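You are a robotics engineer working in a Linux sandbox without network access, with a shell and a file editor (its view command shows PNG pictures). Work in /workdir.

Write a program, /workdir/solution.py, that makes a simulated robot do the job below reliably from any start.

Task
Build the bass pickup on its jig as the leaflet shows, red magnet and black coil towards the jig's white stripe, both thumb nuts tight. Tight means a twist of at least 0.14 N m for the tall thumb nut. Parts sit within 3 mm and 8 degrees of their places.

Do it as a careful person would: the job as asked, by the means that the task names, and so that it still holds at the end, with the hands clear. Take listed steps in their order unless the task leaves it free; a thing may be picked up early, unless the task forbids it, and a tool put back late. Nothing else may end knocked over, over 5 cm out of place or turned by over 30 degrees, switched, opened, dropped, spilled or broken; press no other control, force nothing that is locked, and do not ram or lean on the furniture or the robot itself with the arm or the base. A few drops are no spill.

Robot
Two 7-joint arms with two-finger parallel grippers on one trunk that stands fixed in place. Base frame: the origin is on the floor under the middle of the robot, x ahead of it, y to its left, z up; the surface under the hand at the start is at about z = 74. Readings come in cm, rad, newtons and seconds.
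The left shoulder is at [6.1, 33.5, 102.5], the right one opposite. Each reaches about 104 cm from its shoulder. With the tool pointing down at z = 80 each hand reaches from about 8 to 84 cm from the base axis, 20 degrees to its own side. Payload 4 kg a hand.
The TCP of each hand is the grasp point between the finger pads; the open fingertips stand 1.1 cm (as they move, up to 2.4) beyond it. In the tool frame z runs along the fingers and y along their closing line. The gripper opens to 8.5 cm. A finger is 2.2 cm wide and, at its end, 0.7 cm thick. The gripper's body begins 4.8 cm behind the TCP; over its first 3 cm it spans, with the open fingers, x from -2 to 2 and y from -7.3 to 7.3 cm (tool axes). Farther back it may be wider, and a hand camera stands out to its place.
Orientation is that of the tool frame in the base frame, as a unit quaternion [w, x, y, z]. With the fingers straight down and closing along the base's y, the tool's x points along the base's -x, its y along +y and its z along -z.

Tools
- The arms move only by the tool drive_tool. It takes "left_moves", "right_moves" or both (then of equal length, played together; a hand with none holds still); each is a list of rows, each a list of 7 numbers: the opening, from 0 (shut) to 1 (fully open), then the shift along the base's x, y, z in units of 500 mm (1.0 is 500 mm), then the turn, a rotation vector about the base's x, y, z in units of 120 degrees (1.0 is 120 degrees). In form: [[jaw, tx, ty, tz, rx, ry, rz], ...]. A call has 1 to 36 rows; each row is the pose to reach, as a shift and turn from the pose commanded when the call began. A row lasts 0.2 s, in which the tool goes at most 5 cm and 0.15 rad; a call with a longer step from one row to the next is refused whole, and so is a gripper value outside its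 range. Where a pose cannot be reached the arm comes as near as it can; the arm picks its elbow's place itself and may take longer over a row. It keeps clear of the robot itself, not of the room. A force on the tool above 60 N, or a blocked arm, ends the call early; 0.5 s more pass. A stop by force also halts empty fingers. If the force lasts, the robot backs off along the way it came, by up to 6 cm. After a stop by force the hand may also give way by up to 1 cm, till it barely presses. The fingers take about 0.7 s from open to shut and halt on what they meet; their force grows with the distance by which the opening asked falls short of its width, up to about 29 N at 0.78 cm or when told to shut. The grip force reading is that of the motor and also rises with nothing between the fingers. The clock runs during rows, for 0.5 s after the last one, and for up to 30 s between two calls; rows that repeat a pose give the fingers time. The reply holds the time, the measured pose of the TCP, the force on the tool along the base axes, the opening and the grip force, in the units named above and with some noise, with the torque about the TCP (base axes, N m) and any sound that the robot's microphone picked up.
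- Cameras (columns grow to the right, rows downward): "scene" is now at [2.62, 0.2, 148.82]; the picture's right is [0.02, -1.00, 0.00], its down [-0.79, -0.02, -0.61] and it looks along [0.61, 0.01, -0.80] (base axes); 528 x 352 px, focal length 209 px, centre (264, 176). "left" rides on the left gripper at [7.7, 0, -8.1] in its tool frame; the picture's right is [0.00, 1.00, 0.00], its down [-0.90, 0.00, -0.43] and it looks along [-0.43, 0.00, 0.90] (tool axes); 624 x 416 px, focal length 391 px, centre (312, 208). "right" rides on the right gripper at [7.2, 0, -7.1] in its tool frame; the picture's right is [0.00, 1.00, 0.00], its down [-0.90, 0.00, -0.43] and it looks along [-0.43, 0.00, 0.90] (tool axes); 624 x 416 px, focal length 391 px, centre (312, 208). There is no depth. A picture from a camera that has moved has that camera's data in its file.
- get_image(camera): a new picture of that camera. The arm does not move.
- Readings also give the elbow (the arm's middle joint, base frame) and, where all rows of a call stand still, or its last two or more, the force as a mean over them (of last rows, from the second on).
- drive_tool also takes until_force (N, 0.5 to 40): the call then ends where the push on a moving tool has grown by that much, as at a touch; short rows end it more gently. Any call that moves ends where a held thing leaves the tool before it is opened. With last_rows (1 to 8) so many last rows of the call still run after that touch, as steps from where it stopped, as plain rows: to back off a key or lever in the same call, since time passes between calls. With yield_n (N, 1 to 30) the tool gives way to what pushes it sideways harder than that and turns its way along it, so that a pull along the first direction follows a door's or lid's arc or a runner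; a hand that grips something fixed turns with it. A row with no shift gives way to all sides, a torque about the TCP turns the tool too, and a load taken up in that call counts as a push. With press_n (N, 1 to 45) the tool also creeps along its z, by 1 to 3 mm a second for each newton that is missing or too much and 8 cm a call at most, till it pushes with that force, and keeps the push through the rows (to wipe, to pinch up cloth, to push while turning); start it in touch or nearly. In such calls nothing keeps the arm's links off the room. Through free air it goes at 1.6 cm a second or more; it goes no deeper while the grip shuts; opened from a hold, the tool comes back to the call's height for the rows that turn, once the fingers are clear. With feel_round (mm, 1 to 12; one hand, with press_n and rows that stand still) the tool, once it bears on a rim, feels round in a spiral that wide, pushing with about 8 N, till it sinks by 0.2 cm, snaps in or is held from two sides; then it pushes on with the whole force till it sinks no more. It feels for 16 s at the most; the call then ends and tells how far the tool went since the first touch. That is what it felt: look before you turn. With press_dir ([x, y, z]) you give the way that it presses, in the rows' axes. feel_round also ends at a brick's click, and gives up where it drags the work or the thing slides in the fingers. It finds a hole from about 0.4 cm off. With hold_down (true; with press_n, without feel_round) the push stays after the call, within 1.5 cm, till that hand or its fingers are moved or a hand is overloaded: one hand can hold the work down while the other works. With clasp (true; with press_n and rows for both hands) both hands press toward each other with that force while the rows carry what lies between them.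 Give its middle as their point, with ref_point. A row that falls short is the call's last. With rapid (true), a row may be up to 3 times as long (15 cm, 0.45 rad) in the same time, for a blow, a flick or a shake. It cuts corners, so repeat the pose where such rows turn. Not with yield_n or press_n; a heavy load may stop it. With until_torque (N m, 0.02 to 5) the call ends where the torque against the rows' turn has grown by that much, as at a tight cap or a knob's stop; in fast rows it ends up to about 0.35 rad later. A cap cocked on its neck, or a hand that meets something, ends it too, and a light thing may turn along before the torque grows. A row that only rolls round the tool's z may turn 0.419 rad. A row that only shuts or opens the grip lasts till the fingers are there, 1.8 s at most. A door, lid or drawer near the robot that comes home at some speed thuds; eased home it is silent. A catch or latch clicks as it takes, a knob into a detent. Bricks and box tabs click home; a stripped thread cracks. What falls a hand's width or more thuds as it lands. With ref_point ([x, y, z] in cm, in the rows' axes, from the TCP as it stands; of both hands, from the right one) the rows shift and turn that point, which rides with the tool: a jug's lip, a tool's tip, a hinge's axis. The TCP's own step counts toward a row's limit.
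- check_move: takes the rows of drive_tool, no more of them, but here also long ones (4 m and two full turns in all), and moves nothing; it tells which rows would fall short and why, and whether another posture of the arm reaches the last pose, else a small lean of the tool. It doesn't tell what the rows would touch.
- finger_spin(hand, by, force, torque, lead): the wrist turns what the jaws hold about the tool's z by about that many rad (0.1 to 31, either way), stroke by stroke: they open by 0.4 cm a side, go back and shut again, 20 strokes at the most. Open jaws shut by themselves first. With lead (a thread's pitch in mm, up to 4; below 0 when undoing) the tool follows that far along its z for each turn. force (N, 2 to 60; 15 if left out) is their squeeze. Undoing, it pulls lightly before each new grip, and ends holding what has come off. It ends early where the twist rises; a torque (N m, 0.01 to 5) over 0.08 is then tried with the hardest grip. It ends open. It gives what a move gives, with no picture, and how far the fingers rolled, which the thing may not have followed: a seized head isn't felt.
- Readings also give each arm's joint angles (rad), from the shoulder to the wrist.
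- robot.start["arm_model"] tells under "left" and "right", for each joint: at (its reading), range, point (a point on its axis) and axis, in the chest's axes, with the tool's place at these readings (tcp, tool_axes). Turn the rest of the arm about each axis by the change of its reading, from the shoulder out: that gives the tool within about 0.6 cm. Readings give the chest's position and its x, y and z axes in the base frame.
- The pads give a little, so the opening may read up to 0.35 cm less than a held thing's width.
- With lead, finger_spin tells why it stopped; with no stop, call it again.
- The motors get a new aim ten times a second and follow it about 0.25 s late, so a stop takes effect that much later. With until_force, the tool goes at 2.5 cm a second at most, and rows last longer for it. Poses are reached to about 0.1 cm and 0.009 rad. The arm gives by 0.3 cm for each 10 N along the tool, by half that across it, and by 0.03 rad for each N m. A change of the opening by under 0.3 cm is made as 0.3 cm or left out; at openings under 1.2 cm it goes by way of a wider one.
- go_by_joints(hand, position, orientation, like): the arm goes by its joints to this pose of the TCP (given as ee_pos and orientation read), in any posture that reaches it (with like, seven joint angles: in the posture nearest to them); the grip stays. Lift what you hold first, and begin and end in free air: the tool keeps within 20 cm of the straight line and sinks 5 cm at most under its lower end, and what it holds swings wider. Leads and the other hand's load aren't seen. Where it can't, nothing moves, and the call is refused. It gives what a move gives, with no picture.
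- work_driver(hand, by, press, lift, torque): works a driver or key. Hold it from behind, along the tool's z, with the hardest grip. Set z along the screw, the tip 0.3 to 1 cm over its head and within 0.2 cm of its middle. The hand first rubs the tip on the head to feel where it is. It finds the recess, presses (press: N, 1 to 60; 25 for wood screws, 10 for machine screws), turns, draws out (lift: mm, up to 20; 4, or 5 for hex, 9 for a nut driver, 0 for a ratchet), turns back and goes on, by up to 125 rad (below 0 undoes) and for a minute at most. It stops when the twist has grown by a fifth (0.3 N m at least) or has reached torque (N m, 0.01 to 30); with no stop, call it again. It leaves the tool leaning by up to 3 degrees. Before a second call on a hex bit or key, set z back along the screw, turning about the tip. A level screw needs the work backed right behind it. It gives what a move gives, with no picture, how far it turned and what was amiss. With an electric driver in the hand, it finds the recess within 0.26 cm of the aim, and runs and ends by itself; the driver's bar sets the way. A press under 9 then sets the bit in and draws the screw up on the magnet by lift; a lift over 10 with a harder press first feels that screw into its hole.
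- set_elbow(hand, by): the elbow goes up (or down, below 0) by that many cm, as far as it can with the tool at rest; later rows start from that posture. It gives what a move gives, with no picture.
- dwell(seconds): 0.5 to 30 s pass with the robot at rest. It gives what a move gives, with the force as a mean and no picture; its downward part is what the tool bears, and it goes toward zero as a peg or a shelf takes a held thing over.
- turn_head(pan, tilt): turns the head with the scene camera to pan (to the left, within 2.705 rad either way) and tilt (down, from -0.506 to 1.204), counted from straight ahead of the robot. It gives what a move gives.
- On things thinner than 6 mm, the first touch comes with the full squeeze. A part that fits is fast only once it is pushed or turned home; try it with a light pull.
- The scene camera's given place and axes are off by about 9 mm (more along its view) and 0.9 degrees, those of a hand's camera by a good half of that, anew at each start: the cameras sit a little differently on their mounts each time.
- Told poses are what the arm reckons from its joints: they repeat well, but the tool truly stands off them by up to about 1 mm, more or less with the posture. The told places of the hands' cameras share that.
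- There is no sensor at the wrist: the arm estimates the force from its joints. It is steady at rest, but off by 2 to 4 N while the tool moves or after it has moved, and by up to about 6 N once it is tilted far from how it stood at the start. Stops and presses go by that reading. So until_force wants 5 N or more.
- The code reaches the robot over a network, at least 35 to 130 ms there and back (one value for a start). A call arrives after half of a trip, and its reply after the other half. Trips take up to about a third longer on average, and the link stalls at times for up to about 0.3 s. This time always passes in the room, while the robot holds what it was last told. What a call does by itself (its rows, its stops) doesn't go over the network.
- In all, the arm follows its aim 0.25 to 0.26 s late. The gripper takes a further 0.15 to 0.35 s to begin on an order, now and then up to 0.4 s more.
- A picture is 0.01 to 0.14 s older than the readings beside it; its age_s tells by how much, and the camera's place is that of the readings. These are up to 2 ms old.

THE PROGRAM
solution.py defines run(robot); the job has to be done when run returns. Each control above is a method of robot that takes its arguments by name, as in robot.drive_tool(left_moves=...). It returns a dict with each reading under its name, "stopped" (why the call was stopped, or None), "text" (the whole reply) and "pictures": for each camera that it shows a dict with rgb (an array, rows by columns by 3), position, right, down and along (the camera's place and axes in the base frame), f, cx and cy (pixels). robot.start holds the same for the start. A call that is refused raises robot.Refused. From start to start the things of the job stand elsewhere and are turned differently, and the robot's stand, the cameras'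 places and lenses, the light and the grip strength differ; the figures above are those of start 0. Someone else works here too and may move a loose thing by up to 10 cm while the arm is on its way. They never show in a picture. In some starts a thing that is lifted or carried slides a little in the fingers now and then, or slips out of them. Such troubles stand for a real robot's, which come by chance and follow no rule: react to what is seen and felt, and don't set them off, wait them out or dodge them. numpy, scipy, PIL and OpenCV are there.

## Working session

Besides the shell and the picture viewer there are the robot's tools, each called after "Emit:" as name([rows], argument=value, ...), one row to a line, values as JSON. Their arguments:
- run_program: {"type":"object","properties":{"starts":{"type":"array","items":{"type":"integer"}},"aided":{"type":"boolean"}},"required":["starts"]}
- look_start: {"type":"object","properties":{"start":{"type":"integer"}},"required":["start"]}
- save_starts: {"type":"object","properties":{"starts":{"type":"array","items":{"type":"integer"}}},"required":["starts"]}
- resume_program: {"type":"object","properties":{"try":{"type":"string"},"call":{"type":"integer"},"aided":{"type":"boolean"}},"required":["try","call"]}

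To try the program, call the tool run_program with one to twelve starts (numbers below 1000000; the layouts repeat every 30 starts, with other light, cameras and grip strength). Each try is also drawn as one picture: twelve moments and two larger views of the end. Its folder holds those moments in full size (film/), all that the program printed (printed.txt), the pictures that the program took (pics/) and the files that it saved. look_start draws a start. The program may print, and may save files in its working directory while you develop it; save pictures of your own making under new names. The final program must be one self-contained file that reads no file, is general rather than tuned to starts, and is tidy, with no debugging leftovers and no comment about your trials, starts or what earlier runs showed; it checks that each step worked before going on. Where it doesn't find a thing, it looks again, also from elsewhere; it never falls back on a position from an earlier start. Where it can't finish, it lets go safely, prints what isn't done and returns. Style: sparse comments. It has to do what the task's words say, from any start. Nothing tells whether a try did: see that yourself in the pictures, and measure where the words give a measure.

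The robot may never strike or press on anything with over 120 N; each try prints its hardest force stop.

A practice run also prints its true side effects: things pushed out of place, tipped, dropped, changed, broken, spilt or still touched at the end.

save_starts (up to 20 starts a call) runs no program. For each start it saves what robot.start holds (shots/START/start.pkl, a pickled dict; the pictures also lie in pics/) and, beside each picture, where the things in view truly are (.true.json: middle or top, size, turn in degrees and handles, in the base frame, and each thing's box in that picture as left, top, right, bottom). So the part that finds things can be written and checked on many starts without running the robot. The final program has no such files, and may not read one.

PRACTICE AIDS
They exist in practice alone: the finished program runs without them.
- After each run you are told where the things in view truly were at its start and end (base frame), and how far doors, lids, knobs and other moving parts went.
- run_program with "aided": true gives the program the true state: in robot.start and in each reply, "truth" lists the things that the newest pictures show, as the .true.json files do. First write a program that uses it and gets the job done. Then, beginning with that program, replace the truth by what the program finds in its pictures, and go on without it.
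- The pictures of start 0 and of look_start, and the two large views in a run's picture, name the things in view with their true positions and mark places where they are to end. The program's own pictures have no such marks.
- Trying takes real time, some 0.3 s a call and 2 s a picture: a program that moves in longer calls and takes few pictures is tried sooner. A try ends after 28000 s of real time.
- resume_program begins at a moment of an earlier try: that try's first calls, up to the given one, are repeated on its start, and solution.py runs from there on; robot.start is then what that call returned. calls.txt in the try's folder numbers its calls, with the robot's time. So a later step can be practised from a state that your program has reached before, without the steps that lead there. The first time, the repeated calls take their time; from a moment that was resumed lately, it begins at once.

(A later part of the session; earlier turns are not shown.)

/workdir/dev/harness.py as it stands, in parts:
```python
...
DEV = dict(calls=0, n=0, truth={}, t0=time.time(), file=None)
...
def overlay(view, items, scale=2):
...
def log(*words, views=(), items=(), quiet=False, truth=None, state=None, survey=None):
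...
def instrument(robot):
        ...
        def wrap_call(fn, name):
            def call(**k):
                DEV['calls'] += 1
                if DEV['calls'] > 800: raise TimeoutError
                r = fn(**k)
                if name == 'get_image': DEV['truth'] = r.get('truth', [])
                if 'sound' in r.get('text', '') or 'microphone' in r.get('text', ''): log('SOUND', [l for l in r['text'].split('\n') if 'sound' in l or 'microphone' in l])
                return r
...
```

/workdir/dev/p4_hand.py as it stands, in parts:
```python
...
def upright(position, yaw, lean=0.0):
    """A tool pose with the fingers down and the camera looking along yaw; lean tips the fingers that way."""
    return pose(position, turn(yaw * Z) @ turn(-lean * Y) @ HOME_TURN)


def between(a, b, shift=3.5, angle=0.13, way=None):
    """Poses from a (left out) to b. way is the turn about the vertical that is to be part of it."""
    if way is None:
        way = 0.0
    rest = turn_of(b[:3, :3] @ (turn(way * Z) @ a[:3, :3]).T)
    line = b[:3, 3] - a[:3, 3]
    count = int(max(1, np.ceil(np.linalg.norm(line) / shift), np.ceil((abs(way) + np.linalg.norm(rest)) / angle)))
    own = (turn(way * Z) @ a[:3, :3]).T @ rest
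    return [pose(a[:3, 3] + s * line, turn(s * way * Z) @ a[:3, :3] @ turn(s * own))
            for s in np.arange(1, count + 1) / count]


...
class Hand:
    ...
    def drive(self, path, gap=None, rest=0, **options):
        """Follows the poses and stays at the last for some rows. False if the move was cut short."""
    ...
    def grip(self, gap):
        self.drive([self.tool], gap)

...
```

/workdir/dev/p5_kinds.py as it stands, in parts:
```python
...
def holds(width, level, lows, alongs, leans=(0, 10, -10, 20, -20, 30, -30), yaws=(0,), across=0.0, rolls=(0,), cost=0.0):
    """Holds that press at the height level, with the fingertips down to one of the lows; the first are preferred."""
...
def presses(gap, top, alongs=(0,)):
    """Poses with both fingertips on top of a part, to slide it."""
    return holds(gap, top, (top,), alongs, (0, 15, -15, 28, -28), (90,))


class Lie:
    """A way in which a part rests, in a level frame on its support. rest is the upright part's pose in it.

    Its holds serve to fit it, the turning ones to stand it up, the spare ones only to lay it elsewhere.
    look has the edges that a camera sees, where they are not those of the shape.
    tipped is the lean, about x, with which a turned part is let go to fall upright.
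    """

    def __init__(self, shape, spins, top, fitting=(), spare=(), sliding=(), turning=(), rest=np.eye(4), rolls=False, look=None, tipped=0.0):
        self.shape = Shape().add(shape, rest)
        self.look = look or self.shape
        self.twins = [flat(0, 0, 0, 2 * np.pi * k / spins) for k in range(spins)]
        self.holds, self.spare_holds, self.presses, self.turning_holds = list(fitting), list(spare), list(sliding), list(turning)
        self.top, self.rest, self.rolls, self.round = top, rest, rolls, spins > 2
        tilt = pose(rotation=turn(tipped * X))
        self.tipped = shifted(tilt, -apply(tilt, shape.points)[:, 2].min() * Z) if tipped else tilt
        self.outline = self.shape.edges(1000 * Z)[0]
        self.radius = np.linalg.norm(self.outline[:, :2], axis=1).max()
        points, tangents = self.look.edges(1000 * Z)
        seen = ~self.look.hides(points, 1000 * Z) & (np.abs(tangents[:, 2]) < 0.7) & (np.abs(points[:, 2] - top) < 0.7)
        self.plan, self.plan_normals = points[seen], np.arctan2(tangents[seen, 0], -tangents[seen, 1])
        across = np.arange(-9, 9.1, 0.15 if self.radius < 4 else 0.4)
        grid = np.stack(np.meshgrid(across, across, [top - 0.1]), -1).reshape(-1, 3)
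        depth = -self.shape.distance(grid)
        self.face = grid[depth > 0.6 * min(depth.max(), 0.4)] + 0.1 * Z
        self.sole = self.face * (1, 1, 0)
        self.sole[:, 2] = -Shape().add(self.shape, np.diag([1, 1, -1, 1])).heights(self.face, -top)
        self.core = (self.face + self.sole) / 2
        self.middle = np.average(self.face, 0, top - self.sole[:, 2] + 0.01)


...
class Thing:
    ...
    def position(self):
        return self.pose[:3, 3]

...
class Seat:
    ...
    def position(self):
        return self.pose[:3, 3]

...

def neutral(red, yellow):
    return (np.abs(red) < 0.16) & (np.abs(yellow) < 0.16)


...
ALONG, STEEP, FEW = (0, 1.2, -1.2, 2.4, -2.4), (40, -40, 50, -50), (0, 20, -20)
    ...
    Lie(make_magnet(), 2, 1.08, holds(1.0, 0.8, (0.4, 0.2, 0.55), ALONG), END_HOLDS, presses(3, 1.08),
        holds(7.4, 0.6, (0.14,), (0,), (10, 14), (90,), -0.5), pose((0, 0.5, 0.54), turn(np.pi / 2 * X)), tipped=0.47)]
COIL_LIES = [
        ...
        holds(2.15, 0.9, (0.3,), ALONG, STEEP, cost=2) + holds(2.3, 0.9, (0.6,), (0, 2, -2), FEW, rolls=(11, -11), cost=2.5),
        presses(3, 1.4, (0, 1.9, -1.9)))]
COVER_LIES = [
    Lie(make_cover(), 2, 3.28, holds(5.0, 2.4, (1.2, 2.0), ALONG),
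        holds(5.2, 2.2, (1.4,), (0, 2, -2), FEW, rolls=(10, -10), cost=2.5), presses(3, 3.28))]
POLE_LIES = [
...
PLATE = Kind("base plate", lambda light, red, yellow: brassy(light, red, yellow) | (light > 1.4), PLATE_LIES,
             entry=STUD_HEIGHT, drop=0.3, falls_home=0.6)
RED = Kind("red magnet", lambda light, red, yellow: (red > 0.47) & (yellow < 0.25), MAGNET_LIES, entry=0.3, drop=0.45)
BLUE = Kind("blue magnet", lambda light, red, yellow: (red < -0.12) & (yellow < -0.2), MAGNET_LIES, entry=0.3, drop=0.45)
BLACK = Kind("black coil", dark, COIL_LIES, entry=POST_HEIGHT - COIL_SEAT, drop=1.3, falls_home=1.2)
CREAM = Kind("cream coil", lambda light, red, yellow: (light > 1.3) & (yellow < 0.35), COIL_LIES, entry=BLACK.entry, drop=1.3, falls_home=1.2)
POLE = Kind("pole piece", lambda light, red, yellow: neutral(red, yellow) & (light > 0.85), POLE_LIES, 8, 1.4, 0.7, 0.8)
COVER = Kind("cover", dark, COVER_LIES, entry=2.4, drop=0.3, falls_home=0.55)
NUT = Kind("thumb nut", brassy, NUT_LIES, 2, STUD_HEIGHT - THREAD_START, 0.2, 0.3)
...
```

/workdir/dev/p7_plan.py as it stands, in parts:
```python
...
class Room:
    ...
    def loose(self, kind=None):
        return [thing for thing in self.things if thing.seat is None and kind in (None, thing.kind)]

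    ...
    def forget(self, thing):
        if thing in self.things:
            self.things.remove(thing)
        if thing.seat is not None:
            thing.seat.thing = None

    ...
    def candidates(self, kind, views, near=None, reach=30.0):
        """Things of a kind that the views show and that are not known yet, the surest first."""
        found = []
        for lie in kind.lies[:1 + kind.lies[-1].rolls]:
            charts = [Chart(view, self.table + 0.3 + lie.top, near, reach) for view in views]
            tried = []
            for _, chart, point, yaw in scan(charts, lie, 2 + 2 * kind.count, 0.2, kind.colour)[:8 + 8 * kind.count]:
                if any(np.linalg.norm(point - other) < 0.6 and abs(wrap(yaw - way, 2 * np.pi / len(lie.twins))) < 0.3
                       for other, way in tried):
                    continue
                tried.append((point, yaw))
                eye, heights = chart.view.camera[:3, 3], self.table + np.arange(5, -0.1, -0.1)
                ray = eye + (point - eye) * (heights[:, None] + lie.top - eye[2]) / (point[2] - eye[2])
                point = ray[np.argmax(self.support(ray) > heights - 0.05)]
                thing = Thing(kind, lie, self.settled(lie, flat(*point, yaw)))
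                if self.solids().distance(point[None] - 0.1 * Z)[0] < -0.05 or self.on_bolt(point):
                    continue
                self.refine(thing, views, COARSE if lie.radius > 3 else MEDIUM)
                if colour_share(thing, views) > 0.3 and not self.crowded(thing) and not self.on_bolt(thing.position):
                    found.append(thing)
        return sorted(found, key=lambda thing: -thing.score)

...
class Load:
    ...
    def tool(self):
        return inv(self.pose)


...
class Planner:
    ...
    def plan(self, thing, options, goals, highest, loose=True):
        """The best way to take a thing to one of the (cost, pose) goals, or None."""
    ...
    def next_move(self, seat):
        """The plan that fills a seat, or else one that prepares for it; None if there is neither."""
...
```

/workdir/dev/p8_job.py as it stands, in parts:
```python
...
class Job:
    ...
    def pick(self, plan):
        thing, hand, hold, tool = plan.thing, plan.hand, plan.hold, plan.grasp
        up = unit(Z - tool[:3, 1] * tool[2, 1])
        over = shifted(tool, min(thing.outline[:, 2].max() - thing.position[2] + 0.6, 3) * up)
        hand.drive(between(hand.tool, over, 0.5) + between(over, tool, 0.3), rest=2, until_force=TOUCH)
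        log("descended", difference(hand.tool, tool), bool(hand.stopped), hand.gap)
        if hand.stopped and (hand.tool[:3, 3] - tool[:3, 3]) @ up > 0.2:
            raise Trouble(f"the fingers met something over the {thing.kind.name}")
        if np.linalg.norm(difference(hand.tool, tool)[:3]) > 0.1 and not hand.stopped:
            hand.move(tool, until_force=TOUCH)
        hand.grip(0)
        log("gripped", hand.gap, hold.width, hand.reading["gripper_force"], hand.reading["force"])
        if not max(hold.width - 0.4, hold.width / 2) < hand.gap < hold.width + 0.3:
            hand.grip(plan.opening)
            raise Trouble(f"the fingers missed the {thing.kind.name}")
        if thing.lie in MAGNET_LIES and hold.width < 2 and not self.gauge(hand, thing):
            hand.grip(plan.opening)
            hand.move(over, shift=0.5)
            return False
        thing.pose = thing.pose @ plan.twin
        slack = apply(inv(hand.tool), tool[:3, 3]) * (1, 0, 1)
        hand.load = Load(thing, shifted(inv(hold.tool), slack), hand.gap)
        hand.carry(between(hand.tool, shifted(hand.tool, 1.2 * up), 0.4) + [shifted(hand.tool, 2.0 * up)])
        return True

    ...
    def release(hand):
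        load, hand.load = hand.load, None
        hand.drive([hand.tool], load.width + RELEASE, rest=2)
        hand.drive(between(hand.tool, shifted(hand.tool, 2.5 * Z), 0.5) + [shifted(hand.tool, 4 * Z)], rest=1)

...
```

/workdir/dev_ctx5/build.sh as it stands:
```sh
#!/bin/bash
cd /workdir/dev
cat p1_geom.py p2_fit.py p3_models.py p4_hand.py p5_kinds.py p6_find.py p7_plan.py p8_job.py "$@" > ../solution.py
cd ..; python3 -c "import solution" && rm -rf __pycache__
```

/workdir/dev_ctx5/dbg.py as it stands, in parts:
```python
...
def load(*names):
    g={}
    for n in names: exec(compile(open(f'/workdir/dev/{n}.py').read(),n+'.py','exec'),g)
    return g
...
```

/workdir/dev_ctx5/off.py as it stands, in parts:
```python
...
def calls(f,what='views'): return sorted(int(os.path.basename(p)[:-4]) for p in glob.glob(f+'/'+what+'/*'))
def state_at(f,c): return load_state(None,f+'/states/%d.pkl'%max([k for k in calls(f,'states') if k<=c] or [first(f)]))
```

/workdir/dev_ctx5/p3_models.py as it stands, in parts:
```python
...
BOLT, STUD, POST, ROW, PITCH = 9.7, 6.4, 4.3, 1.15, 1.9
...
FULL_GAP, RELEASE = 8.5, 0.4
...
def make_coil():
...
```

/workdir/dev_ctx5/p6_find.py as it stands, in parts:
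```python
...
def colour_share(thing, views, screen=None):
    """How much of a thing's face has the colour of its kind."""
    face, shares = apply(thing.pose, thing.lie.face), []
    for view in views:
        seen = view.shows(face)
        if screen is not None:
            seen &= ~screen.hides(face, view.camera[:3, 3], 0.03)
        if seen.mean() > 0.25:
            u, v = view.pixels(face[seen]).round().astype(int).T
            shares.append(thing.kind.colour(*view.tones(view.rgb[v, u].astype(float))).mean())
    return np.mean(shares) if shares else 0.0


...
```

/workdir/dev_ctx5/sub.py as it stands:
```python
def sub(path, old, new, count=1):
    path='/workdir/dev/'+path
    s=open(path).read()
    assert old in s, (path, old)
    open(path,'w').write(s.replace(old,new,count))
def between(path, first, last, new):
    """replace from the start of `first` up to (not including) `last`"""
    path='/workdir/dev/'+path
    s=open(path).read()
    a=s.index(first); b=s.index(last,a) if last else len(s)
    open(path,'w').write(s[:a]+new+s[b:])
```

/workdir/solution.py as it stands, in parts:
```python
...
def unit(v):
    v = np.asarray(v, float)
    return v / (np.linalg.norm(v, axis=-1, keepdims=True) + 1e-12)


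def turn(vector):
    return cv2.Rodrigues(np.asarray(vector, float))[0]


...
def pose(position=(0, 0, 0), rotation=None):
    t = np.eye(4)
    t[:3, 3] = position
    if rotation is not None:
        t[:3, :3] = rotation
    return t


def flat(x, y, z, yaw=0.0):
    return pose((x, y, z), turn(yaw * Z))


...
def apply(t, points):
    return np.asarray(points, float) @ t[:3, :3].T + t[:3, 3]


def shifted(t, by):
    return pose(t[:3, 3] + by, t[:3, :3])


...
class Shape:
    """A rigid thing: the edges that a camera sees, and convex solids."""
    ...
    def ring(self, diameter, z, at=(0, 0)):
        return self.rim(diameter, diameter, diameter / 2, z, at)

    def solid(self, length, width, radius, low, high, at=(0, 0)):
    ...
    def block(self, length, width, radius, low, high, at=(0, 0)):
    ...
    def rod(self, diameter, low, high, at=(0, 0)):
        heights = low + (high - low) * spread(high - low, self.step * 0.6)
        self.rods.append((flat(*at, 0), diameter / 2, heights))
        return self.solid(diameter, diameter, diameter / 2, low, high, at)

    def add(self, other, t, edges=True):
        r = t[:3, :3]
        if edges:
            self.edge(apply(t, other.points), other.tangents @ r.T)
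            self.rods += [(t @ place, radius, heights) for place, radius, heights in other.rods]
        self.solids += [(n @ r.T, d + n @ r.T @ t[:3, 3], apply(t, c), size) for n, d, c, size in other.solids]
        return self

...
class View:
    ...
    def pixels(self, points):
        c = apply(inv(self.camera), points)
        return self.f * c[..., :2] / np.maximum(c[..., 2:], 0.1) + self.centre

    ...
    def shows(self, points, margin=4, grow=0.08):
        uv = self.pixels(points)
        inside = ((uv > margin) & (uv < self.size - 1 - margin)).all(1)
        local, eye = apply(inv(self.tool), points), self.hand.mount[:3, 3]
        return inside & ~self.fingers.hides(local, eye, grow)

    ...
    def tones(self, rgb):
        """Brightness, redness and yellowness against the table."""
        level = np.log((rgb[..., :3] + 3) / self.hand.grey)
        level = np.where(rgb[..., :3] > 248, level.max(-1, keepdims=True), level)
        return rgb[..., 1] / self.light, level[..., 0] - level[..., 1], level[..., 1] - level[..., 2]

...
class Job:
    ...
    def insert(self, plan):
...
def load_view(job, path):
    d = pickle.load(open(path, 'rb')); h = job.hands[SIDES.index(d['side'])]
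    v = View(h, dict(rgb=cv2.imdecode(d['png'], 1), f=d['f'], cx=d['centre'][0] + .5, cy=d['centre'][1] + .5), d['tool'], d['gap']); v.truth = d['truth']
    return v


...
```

View /tmp/m.png

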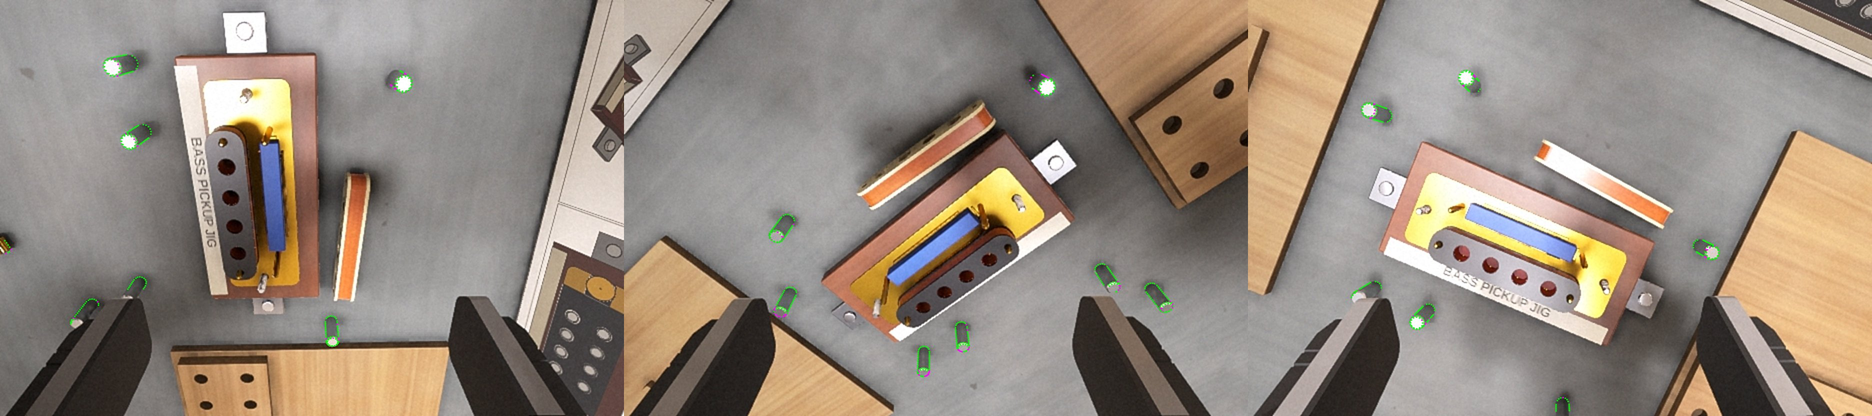

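```bash
cd /workdir; sed -n 1,99p dev/p3_models.py; grep -h " slip " runs/*/log.txt | cut -c1-40,110-200; cat > /tmp/t4.py <<'E'
import sys; sys.path.insert(0,'/workdir/dev')
from sim import *
import solution
P=solution._print
f='/workdir/runs/027_start107'
job=state_at(f,159)
ims=[]
for c in calls(f):
    if c<168: continue
    v=load_view(job,f+'/views/%d.pkl'%c)
    pt=np.array([[67.7,-9.6,75.1]])
    if v.shows(pt,60)[0] and len(ims)<8:
        u,w=v.pixels(pt)[0].astype(int); im=np.pad(v.rgb,((100,100),(100,100),(0,0)))[w:w+200,u:u+200]; ims.append(cv2.resize(im,None,fx=2.3,fy=2.3,interpolation=cv2.INTER_CUBIC)); P(c)
cv2.imwrite('/tmp/m.png',np.vstack([np.hstack(ims[:4]),np.hstack(ims[4:8])])[:,:,::-1])
E
OMP_NUM_THREADS=1 timeout 300 python3 /tmp/t4.py | tr '\n' ' '
```

```text
# ---------------------------------------------------------------- the things

TABLE = 74.0
JIG_HEIGHT, PLATE_THICKNESS, BOARD = 1.2, 0.15, 0.8
BOLT, STUD, POST, ROW, PITCH = 9.7, 6.4, 4.3, 1.15, 1.9
STUD_HEIGHT, POST_HEIGHT, COIL_SEAT, THREAD_START, THREAD_END = 1.87, 3.2, 1.15, 0.88, 0.36
THREAD_PITCH = 0.08
FULL_GAP, RELEASE = 8.5, 0.4
LEAFLET_WIDTH, LEAFLET_LEAN = 42.0, 0.45


def make_jig():
    """Origin in the middle of the top, the stripe on the side of -y."""
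    s = Shape().solid(17, 8, 0, -JIG_HEIGHT, 0).rim(16.9, 7.98, 0, -0.01)
    for y, z in ((-2.72, 0.02), (-4.01, 0.02), (-4.01, -0.86)):
        s.line((-8.05, y, z), (8.05, y, z))
    for k in (-1, 1):
        s.line((k * 8.05, -4.01, 0.02), (k * 8.05, -2.72, 0.02))
        s.rod(0.5, 0, STUD_HEIGHT - 0.3, (k * STUD, 0)).ring(0.31, STUD_HEIGHT, (k * STUD, 0))
        s.solid(2.4, 2.32, 0, -JIG_HEIGHT, -0.8, (k * 9.45, 0)).rim(2.4, 2.32, 0, -0.8, (k * 9.45, 0))
        s.ring(0.87, -0.5, (k * BOLT, 0))
    return s


def make_plate():
    s = Shape().solid(14.4, 5, 0.6, 0, PLATE_THICKNESS).rim(14.4, 5, 0.6, PLATE_THICKNESS)
    for k in (-1, 1):
        s.ring(0.6, PLATE_THICKNESS, (k * STUD, 0))
        for row in (-ROW, ROW):
            s.rod(0.38, PLATE_THICKNESS, POST_HEIGHT - 0.2, (k * POST, row))
    return s


def make_coil():
    s = Shape().solid(9.8, 2.15, 0.95, 0, 1.4).rim(9.8, 2.15, 0.95, 1.4).rim(9.8, 2.15, 0.95, 0.04)
    for k in (-1, 1):
        s.ring(0.42, 1.4, (k * POST, 0))
    for k in range(4):
        s.ring(0.96, 1.4, ((k - 1.5) * PITCH, 0))
    return s


def make_cover():
    s = Shape().block(10.58, 5, 0, 0, 3.28)
    for k in (-1, 1):
        s.solid(2.1, 1.8, 0.25, 0, 0.18, (k * 6.1, 0)).rim(2.1, 1.8, 0.25, 0.18, (k * 6.1, 0))
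        s.ring(0.68, 0.18, (k * STUD, 0))
        for j in range(4):
            s.ring(1.1, 3.28, ((j - 1.5) * PITCH, k * ROW))
    return s


def make_pole():
    return Shape().rod(0.94, 0.08, 2.32).solid(0.8, 0.8, 0.4, 0, 2.4).ring(0.78, 2.4).ring(0.94, 2.32).ring(0.85, 0)


def make_glint():
    """The bright bar that a lying pole piece shows."""
    s = Shape(0.15).add(Shape().rod(0.59, -1.02, 1.02), pose(0.66 * Z, turn(np.pi / 2 * Y)))
    s.solids = []
    return s.line((-1.15, -0.25, 0.8), (-1.15, 0.25, 0.8)).line((1.15, -0.25, 0.8), (1.15, 0.25, 0.8))


def make_nut():
    s = Shape().rod(0.92, 0, 3.48).rod(1.96, 3.48, 4.58)
    return s.ring(1.9, 4.58).ring(1.9, 3.48).ring(0.9, 0).ring(0.9, 1.82)


def make_magnet():
    return Shape().block(7.4, 1.08, 0, 0, 1.0)


def make_pole_board():
    s = Shape(0.6).solid(17, 23, 0, 0, BOARD).rim(17, 23, 0, BOARD)
    s.solid(16, 7.2, 0, BOARD, 1.7, (0, -7.1)).rim(16, 7.2, 0, 1.7, (0, -7.1))
    for k, y in itertools.product(range(-2, 3), (-5.2, -9.0)):
        s.ring(1.1, 1.7, (3.2 * k, y))
    return s


def make_cover_board():
    s = Shape(0.6).solid(19, 24, 0, 0, BOARD).rim(19, 24, 0, BOARD)
    for x in (-3.55, 3.55):
        s.solid(0.8, 6, 0, BOARD, 1.5, (x, 1.65)).rim(0.8, 6, 0, 1.5, (x, 1.65))
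    return s


def make_valve():
    return Shape(0.5).block(6, 6, 0, 0, 2.1).rod(3.2, 2.1, 9.3)


def tip(gap):
    """How far the fingertips stand beyond the TCP."""
    return 2.43 - 0.095 * (gap / 2 - 0.5) ** 2


def finger_boxes(gap):
c70 slip stopped in row 5 (left hand): tne 0.00 [66.58 -1.69 80.95] 
c62 slip None 0.40 [56.53 -1.58 81.78] 
c227 slip stopped in row 17 (left hand): one 0.00 [51.98  5.44 92.97] 
c118 slip stopped in row 6 (right hand): one 0.00 [39.6  -6.74 82.96] 
c360 slip stopped in row 10 (right hand)d one 2.19 [47.51  4.34 82.73] 
c420 slip stopped in row 6 (right hand): one 0.00 [ 44.09 -15.99  81.91] 
c487 slip stopped in row 5 (right hand): one 0.00 [44.14 -5.86 81.87] 
c1014 slip stopped in row 23 (right handed one 0.21 [62.2  -7.99 84.79] 
c90 slip stopped in row 5 (right hand): one 0.00 [71.17 -2.34 83.14] 
c167 slip stopped in row 8 (right hand): one 0.00 [64.71 -7.24 82.02] 
170 172 174 180 182 184 261 263 
```

View /tmp/m.png

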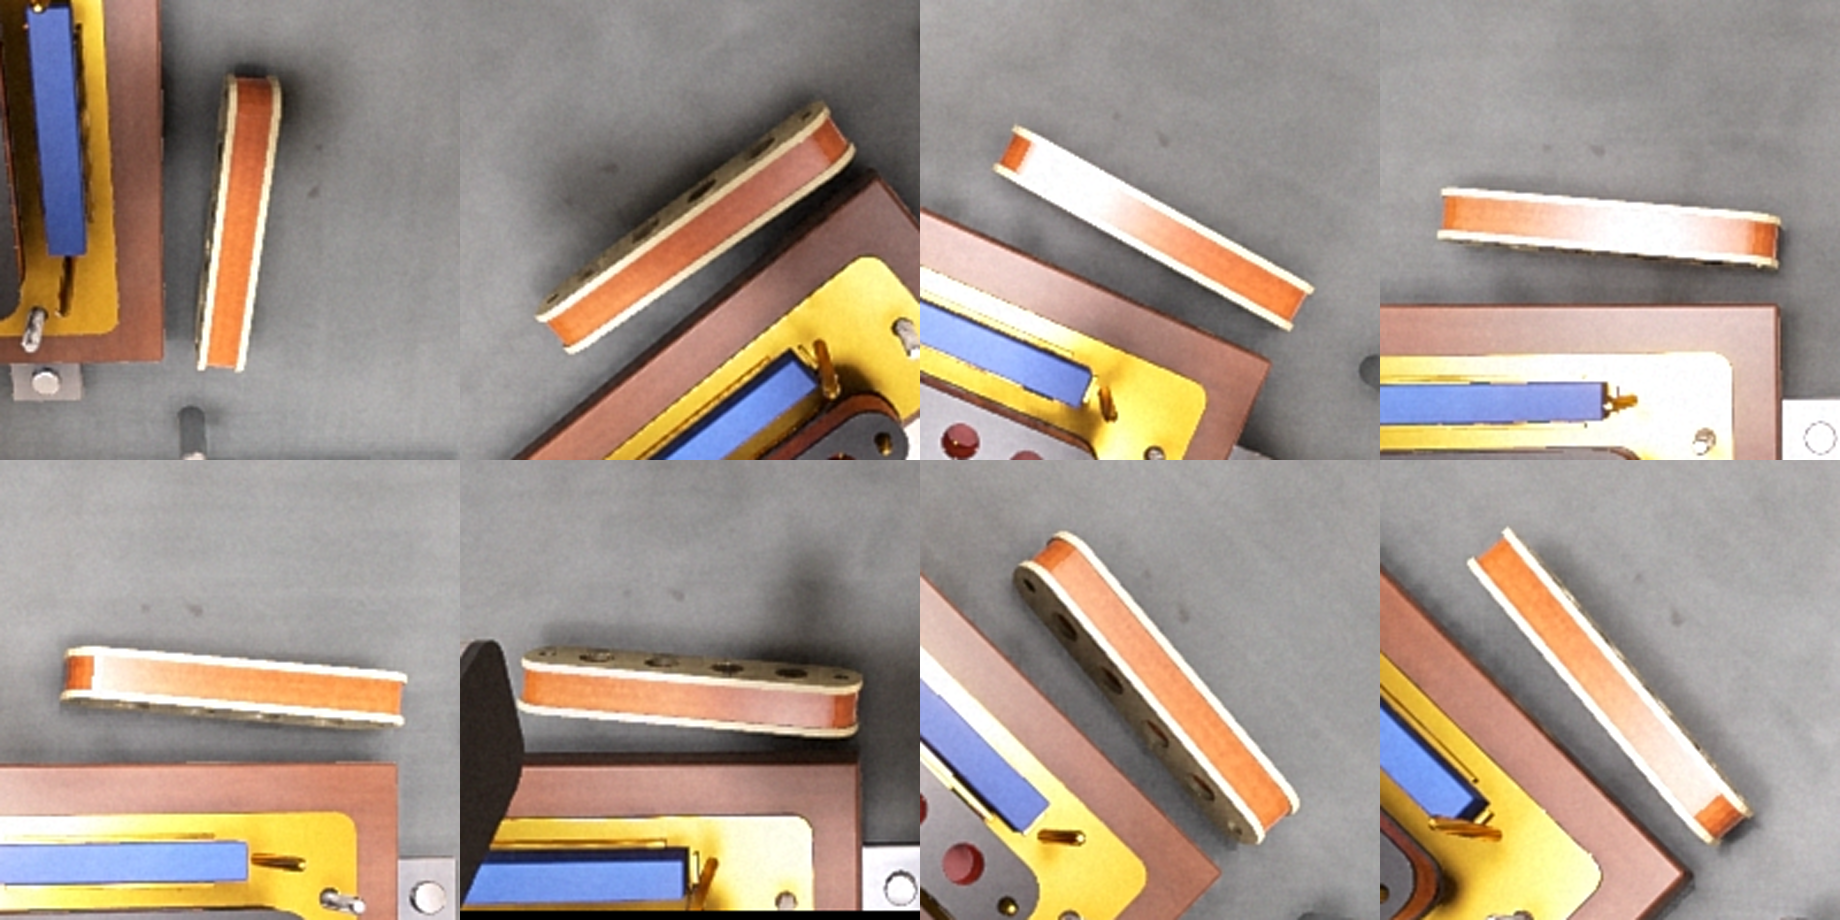

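```bash
cd /workdir; cat > /tmp/e.py <<'E'
import sys; sys.path.insert(0,'/workdir/dev')
from sub import *
sub('p3_models.py','''def make_cover():''','''def make_spool():
    """The flanges and winding that a coil shows when it stands on its side."""
    s = Shape().solid(7.7, 1.9, 0, 0.2, 1.2)
    for k in (-1, 1):
        s.block(9.8, 2.15, 0.95, 0.6 + 0.6 * k, 0.8 + 0.6 * k).rod(1.9, 0.2, 1.2, (k * 3.85, 0))
        for j in range(4):
            s.ring(0.96, 0.7 + 0.7 * k, ((j - 1.5) * PITCH, 0))
    return Shape().add(s, on_side(2.15, 1.4))


def on_side(width, height):
    return pose((0, height / 2, width / 2), turn(np.pi / 2 * X))


def make_cover():''')
sub('p5_kinds.py','pose((0, 0.5, 0.54), turn(np.pi / 2 * X)), tipped=0.47)','on_side(1.08, 1.0), tipped=0.47)')
sub('p5_kinds.py','''        presses(3, 1.4, (0, 1.9, -1.9)))]''','''        presses(3, 1.4, (0, 1.9, -1.9))),
    Lie(make_coil(), 2, 2.15, holds(1.4, 1.8, (1.2, 0.8), ALONG), holds(1.4, 1.7, (1.0,), ALONG, STEEP, cost=2), presses(0, 2.15),
        holds(1.4, 1.8, (1.25,), ALONG[:3], FEW), on_side(2.15, 1.4), look=make_spool(), tipped=0.8, colour=coppery)]''')
sub('p5_kinds.py','''rolls=(10, -10), cost=2.5), presses(3, 3.28))]''','''rolls=(10, -10), cost=2.5), presses(3, 3.28)),
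    Lie(make_cover(), 1, 5.0, holds(3.28, 4.7, (3.6,), ALONG, yaws=(0, 180)), (), presses(3, 5.0),
        holds(3.28, 4.7, (3.6,), (0,), FEW, (0, 180)), on_side(5.0, 3.28), tipped=0.6)]''')
sub('p5_kinds.py','''def neutral(red, yellow):''','''def coppery(light, red, yellow):
    return (red > 0.25) & (yellow > 0.15) | (light > 1.7)


def neutral(red, yellow):''')
sub('p5_kinds.py','''rest=np.eye(4), rolls=False, look=None, tipped=0.0):''','''rest=np.eye(4), rolls=False,
                 look=None, tipped=0.0, colour=None):''')
sub('p5_kinds.py','''self.look = look or self.shape''','''self.look, self.colour = look or self.shape, colour''')
sub('p5_kinds.py','''look has the edges that a camera sees, where they are not those of the shape.''','''look and colour are what a camera sees, where that differs from the shape and the kind's colour.''')
sub('p6_find.py','thing.kind.colour(*view','(thing.lie.colour or thing.kind.colour)(*view')
sub('p7_plan.py','''        for lie in kind.lies[:1 + kind.lies[-1].rolls]:
''','''        for lie in kind.lies[:1 if kind in (RED, BLUE) else 2]:
            if not lie.rolls and any(thing.score > 0.5 for thing in found):
                break
''')
sub('p7_plan.py','0.2, kind.colour)[:8','0.2, lie.colour or kind.colour)[:8')
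sub('p8_job.py','''        load, hand.load = hand.load, None
        hand.drive([hand.tool], load.width + RELEASE, rest=2)
        hand.drive(between(hand.tool, shifted(hand.tool, 2.5 * Z), 0.5) + [shifted(hand.tool, 4 * Z)], rest=1)''','''        load, hand.load, up = hand.load, None, way_out(hand.tool)
        hand.drive([hand.tool], load.width + RELEASE, rest=2)
        hand.drive(between(hand.tool, shifted(hand.tool, 2.5 * up), 0.5) + [shifted(hand.tool, 2.5 * up + 1.5 * Z)], rest=1)''')
sub('p8_job.py','up = unit(Z - tool[:3, 1] * tool[2, 1])','up = way_out(tool)')
sub('p4_hand.py','''def between(a, b''','''def way_out(tool):
    """The most upward direction along the finger pads."""
    return unit(Z - tool[:3, 1] * tool[2, 1])


def between(a, b''')
E
python3 /tmp/e.py; dev/build.sh harness.py; cat > /tmp/t4.py <<'E'
import sys; sys.path.insert(0,'/workdir/dev')
from sim import *
import solution
P=solution._print
f='/workdir/runs/027_start107'
ims=[]
for cs in ((170,172,174),(180,182,184),(261,263)):
    job=state_at(f,159); room=job.room; room.forget(room.loose(CREAM)[0])
    views=[load_view(job,f+'/views/%d.pkl'%c) for c in cs]
    t0=time.time(); found=room.candidates(CREAM,views,np.array([64.7,-7.3,75]),20)
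    P(time.time()-t0,[(CREAM.lies.index(t.lie),round(t.score,2),t.position.round(1),round(colour_share(t,views),2)) for t in found[:4]])
    ims.append(overlay(views[1],[(found[0].lie.look,found[0].pose)],1))
room.things.append(found[0])
t0=time.time(); p=job.planner.next_move([s for s in job.seats if s.thing is None][0]); P(time.time()-t0,p.cost,p.hand.side,p.lie is CREAM.upright,p.drop,p.goal@p.hold.tool,p.grasp)
cv2.imwrite('/tmp/m.png',np.hstack(ims)[:,:,::-1])
c=room.loose(COVER)[0]; c.lie=COVER_LIES[1]; c.pose=flat(48,-25,room.table,1.0)
p=job.planner.upright(c); P(p.cost,p.hand.side,p.drop,p.goal@p.hold.tool)
E
OMP_NUM_THREADS=1 timeout 300 python3 /tmp/t4.py
```

```text
4.136866807937622 [(1, np.float64(0.59), array([67.8, -9.6, 74. ]), np.float64(0.58)), (1, np.float64(0.18), array([ 67.5, -13.9,  73.8]), np.float64(0.33)), (1, np.float64(0.11), array([ 57.6, -20.2,  75.3]), np.float64(0.33)), (1, np.float64(0.07), array([64.9, -5.2, 75.2]), np.float64(0.4))]
3.397895336151123 [(1, np.float64(0.65), array([67.8, -9.6, 74. ]), np.float64(0.31)), (1, np.float64(0.64), array([67.8, -9.6, 74. ]), np.float64(0.31)), (1, np.float64(0.16), array([68.2, -6.4, 74. ]), np.float64(0.32)), (1, np.float64(0.07), array([ 61.7, -12.5,  77.2]), np.float64(0.35))]
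2.492704153060913 [(1, np.float64(0.61), array([67.8, -9.6, 73.9]), np.float64(0.38)), (0, np.float64(0.11), array([60. , -3.7, 78.2]), np.float64(0.46)), (1, np.float64(0.1), array([65.1, -7.4, 75.4]), np.float64(0.32)), (1, np.float64(0.1), array([64.8, -5.2, 75.2]), np.float64(0.41))]
0.9855811595916748 2.1573375018493524 right True 0.0 [[ 0.71  0.51 -0.49 41.06]
 [ 0.71 -0.51  0.49  5.21]
 [ 0.   -0.7  -0.72 77.05]
 [ 0.    0.    0.    1.  ]] [[ 0.09  1.   -0.   67.8 ]
 [ 1.   -0.09  0.   -9.38]
 [ 0.   -0.   -1.   77.61]
 [ 0.    0.    0.    1.  ]]
1.0565062418475257 right 0.0 [[  1.    -0.     0.    39.92]
 [ -0.    -0.56  -0.83 -26.11]
 [  0.     0.83  -0.56  78.64]
 [  0.     0.     0.     1.  ]]
```

```bash
cd /workdir; cat > /tmp/t5.py <<'E'
import sys; sys.path.insert(0,'/workdir/dev')
from sim import *
import solution
P=solution._print
f='/workdir/runs/027_start107'
job=state_at(f,159); room=job.room; room.forget(room.loose(CREAM)[0])
views=[load_view(job,f+'/views/%d.pkl'%c) for c in (170,172,174,180,182,184)]
th=room.candidates(CREAM,views[:3],np.array([64.7,-7.3,75]),20)[0]
P(len(th.lie.face),np.unique(th.lie.face[:,1].round(2)))
for v in views:
    pts=apply(th.pose,[(x,0,2.1) for x in (-3,-1.5,0,1.5,3)]+[(0,.6,2.15)])
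    u,w=v.pixels(pts).round().astype(int).T
    P(np.array(v.tones(v.rgb[w,u].astype(float))).round(2).tolist(), v.light)
E
OMP_NUM_THREADS=1 timeout 300 python3 /tmp/t5.py
```

```text
88 [-0.6 -0.2  0.2  0.6]
[[1.01, 0.93, 0.95, 0.93, 0.7, 1.69], [0.51, 0.56, 0.54, 0.54, 0.64, 0.0], [0.65, 0.69, 0.67, 0.59, 0.5, 0.09]] 148.0
[[0.86, 0.73, 0.71, 0.96, 1.14, 1.55], [0.43, 0.54, 0.62, 0.51, 0.44, 0.08], [0.13, 0.25, 0.41, 0.44, 0.5, 0.17]] 139.0
[[0.9, 0.97, 1.25, 1.61, 1.62, 1.62], [0.55, 0.46, 0.24, 0.0, 0.0, 0.0], [0.55, 0.39, 0.2, 0.01, 0.0, 0.0]] 157.0
[[1.47, 1.61, 1.61, 1.39, 1.19, 1.65], [0.08, 0.0, 0.0, 0.15, 0.3, 0.0], [0.02, 0.0, 0.0, 0.09, 0.3, 0.0]] 155.0
[[0.99, 0.97, 1.07, 1.19, 1.37, 1.54], [0.41, 0.41, 0.34, 0.23, 0.09, 0.0], [0.63, 0.61, 0.46, 0.31, 0.12, 0.0]] 166.0
[[1.17, 1.08, 1.19, 1.16, 1.08, 1.69], [0.21, 0.31, 0.32, 0.35, 0.41, 0.01], [0.07, 0.11, 0.26, 0.36, 0.47, 0.03]] 147.0
```

```bash
cd /workdir; cat > /tmp/e.py <<'E'
import sys; sys.path.insert(0,'/workdir/dev')
from sub import *
sub('p5_kinds.py','return (red > 0.25) & (yellow > 0.15) | (light > 1.7)','return (red > 0.18) | (light > 1.35)')
sub('harness.py',"DEV['calls'] > 800","DEV['calls'] > DEV.get('limit', 800)")
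E
python3 /tmp/e.py; cat > dev/drops.py <<'E'


DEV['limit'] = 850
_carry, _align = Hand.carry, Job.align
def align(self, plan):
    rng = DEV.setdefault('rng', np.random.default_rng(int(abs(self.room.jig.position.sum() + self.right.grey.sum()) * 1e4)))
    p = {PLATE: 0.3, RED: 0.4, BLUE: 0.4, BLACK: 0.45, CREAM: 0.45, POLE: 0.25, COVER: 0.5, NUT: 0.3}[plan.thing.kind]
    DEV['armed'] = rng.random() < p and plan.seat.tries < 4 and not DEV.get('just')
    try: return _align(self, plan)
    finally: DEV['armed'] = False
def carry(self, path, gap=None, **options):
    if DEV.get('armed') and self.load is not None and len(path) > 5:
        DEV['armed'] = False
        k = int(np.clip(len(path) * DEV['rng'].uniform(0.35, 1.0) - 2, 2, len(path) - 2))
        self.drive(path[:k])
        self.drive(path[k:k + 3], self.load.width + 1.0, rest=2)
        self.grip(0)
        log('DROPPED', self.load.thing.kind.name, (self.tool @ self.load.pose)[:3, 3])
        path = [self.tool]
    return _carry(self, path, gap, **options)
Hand.carry, Job.align = carry, align
Job.tighten = lambda self, seat: self.tight.add(seat)
E
dev/build.sh harness.py drops.py
```

```text
(no output)
```

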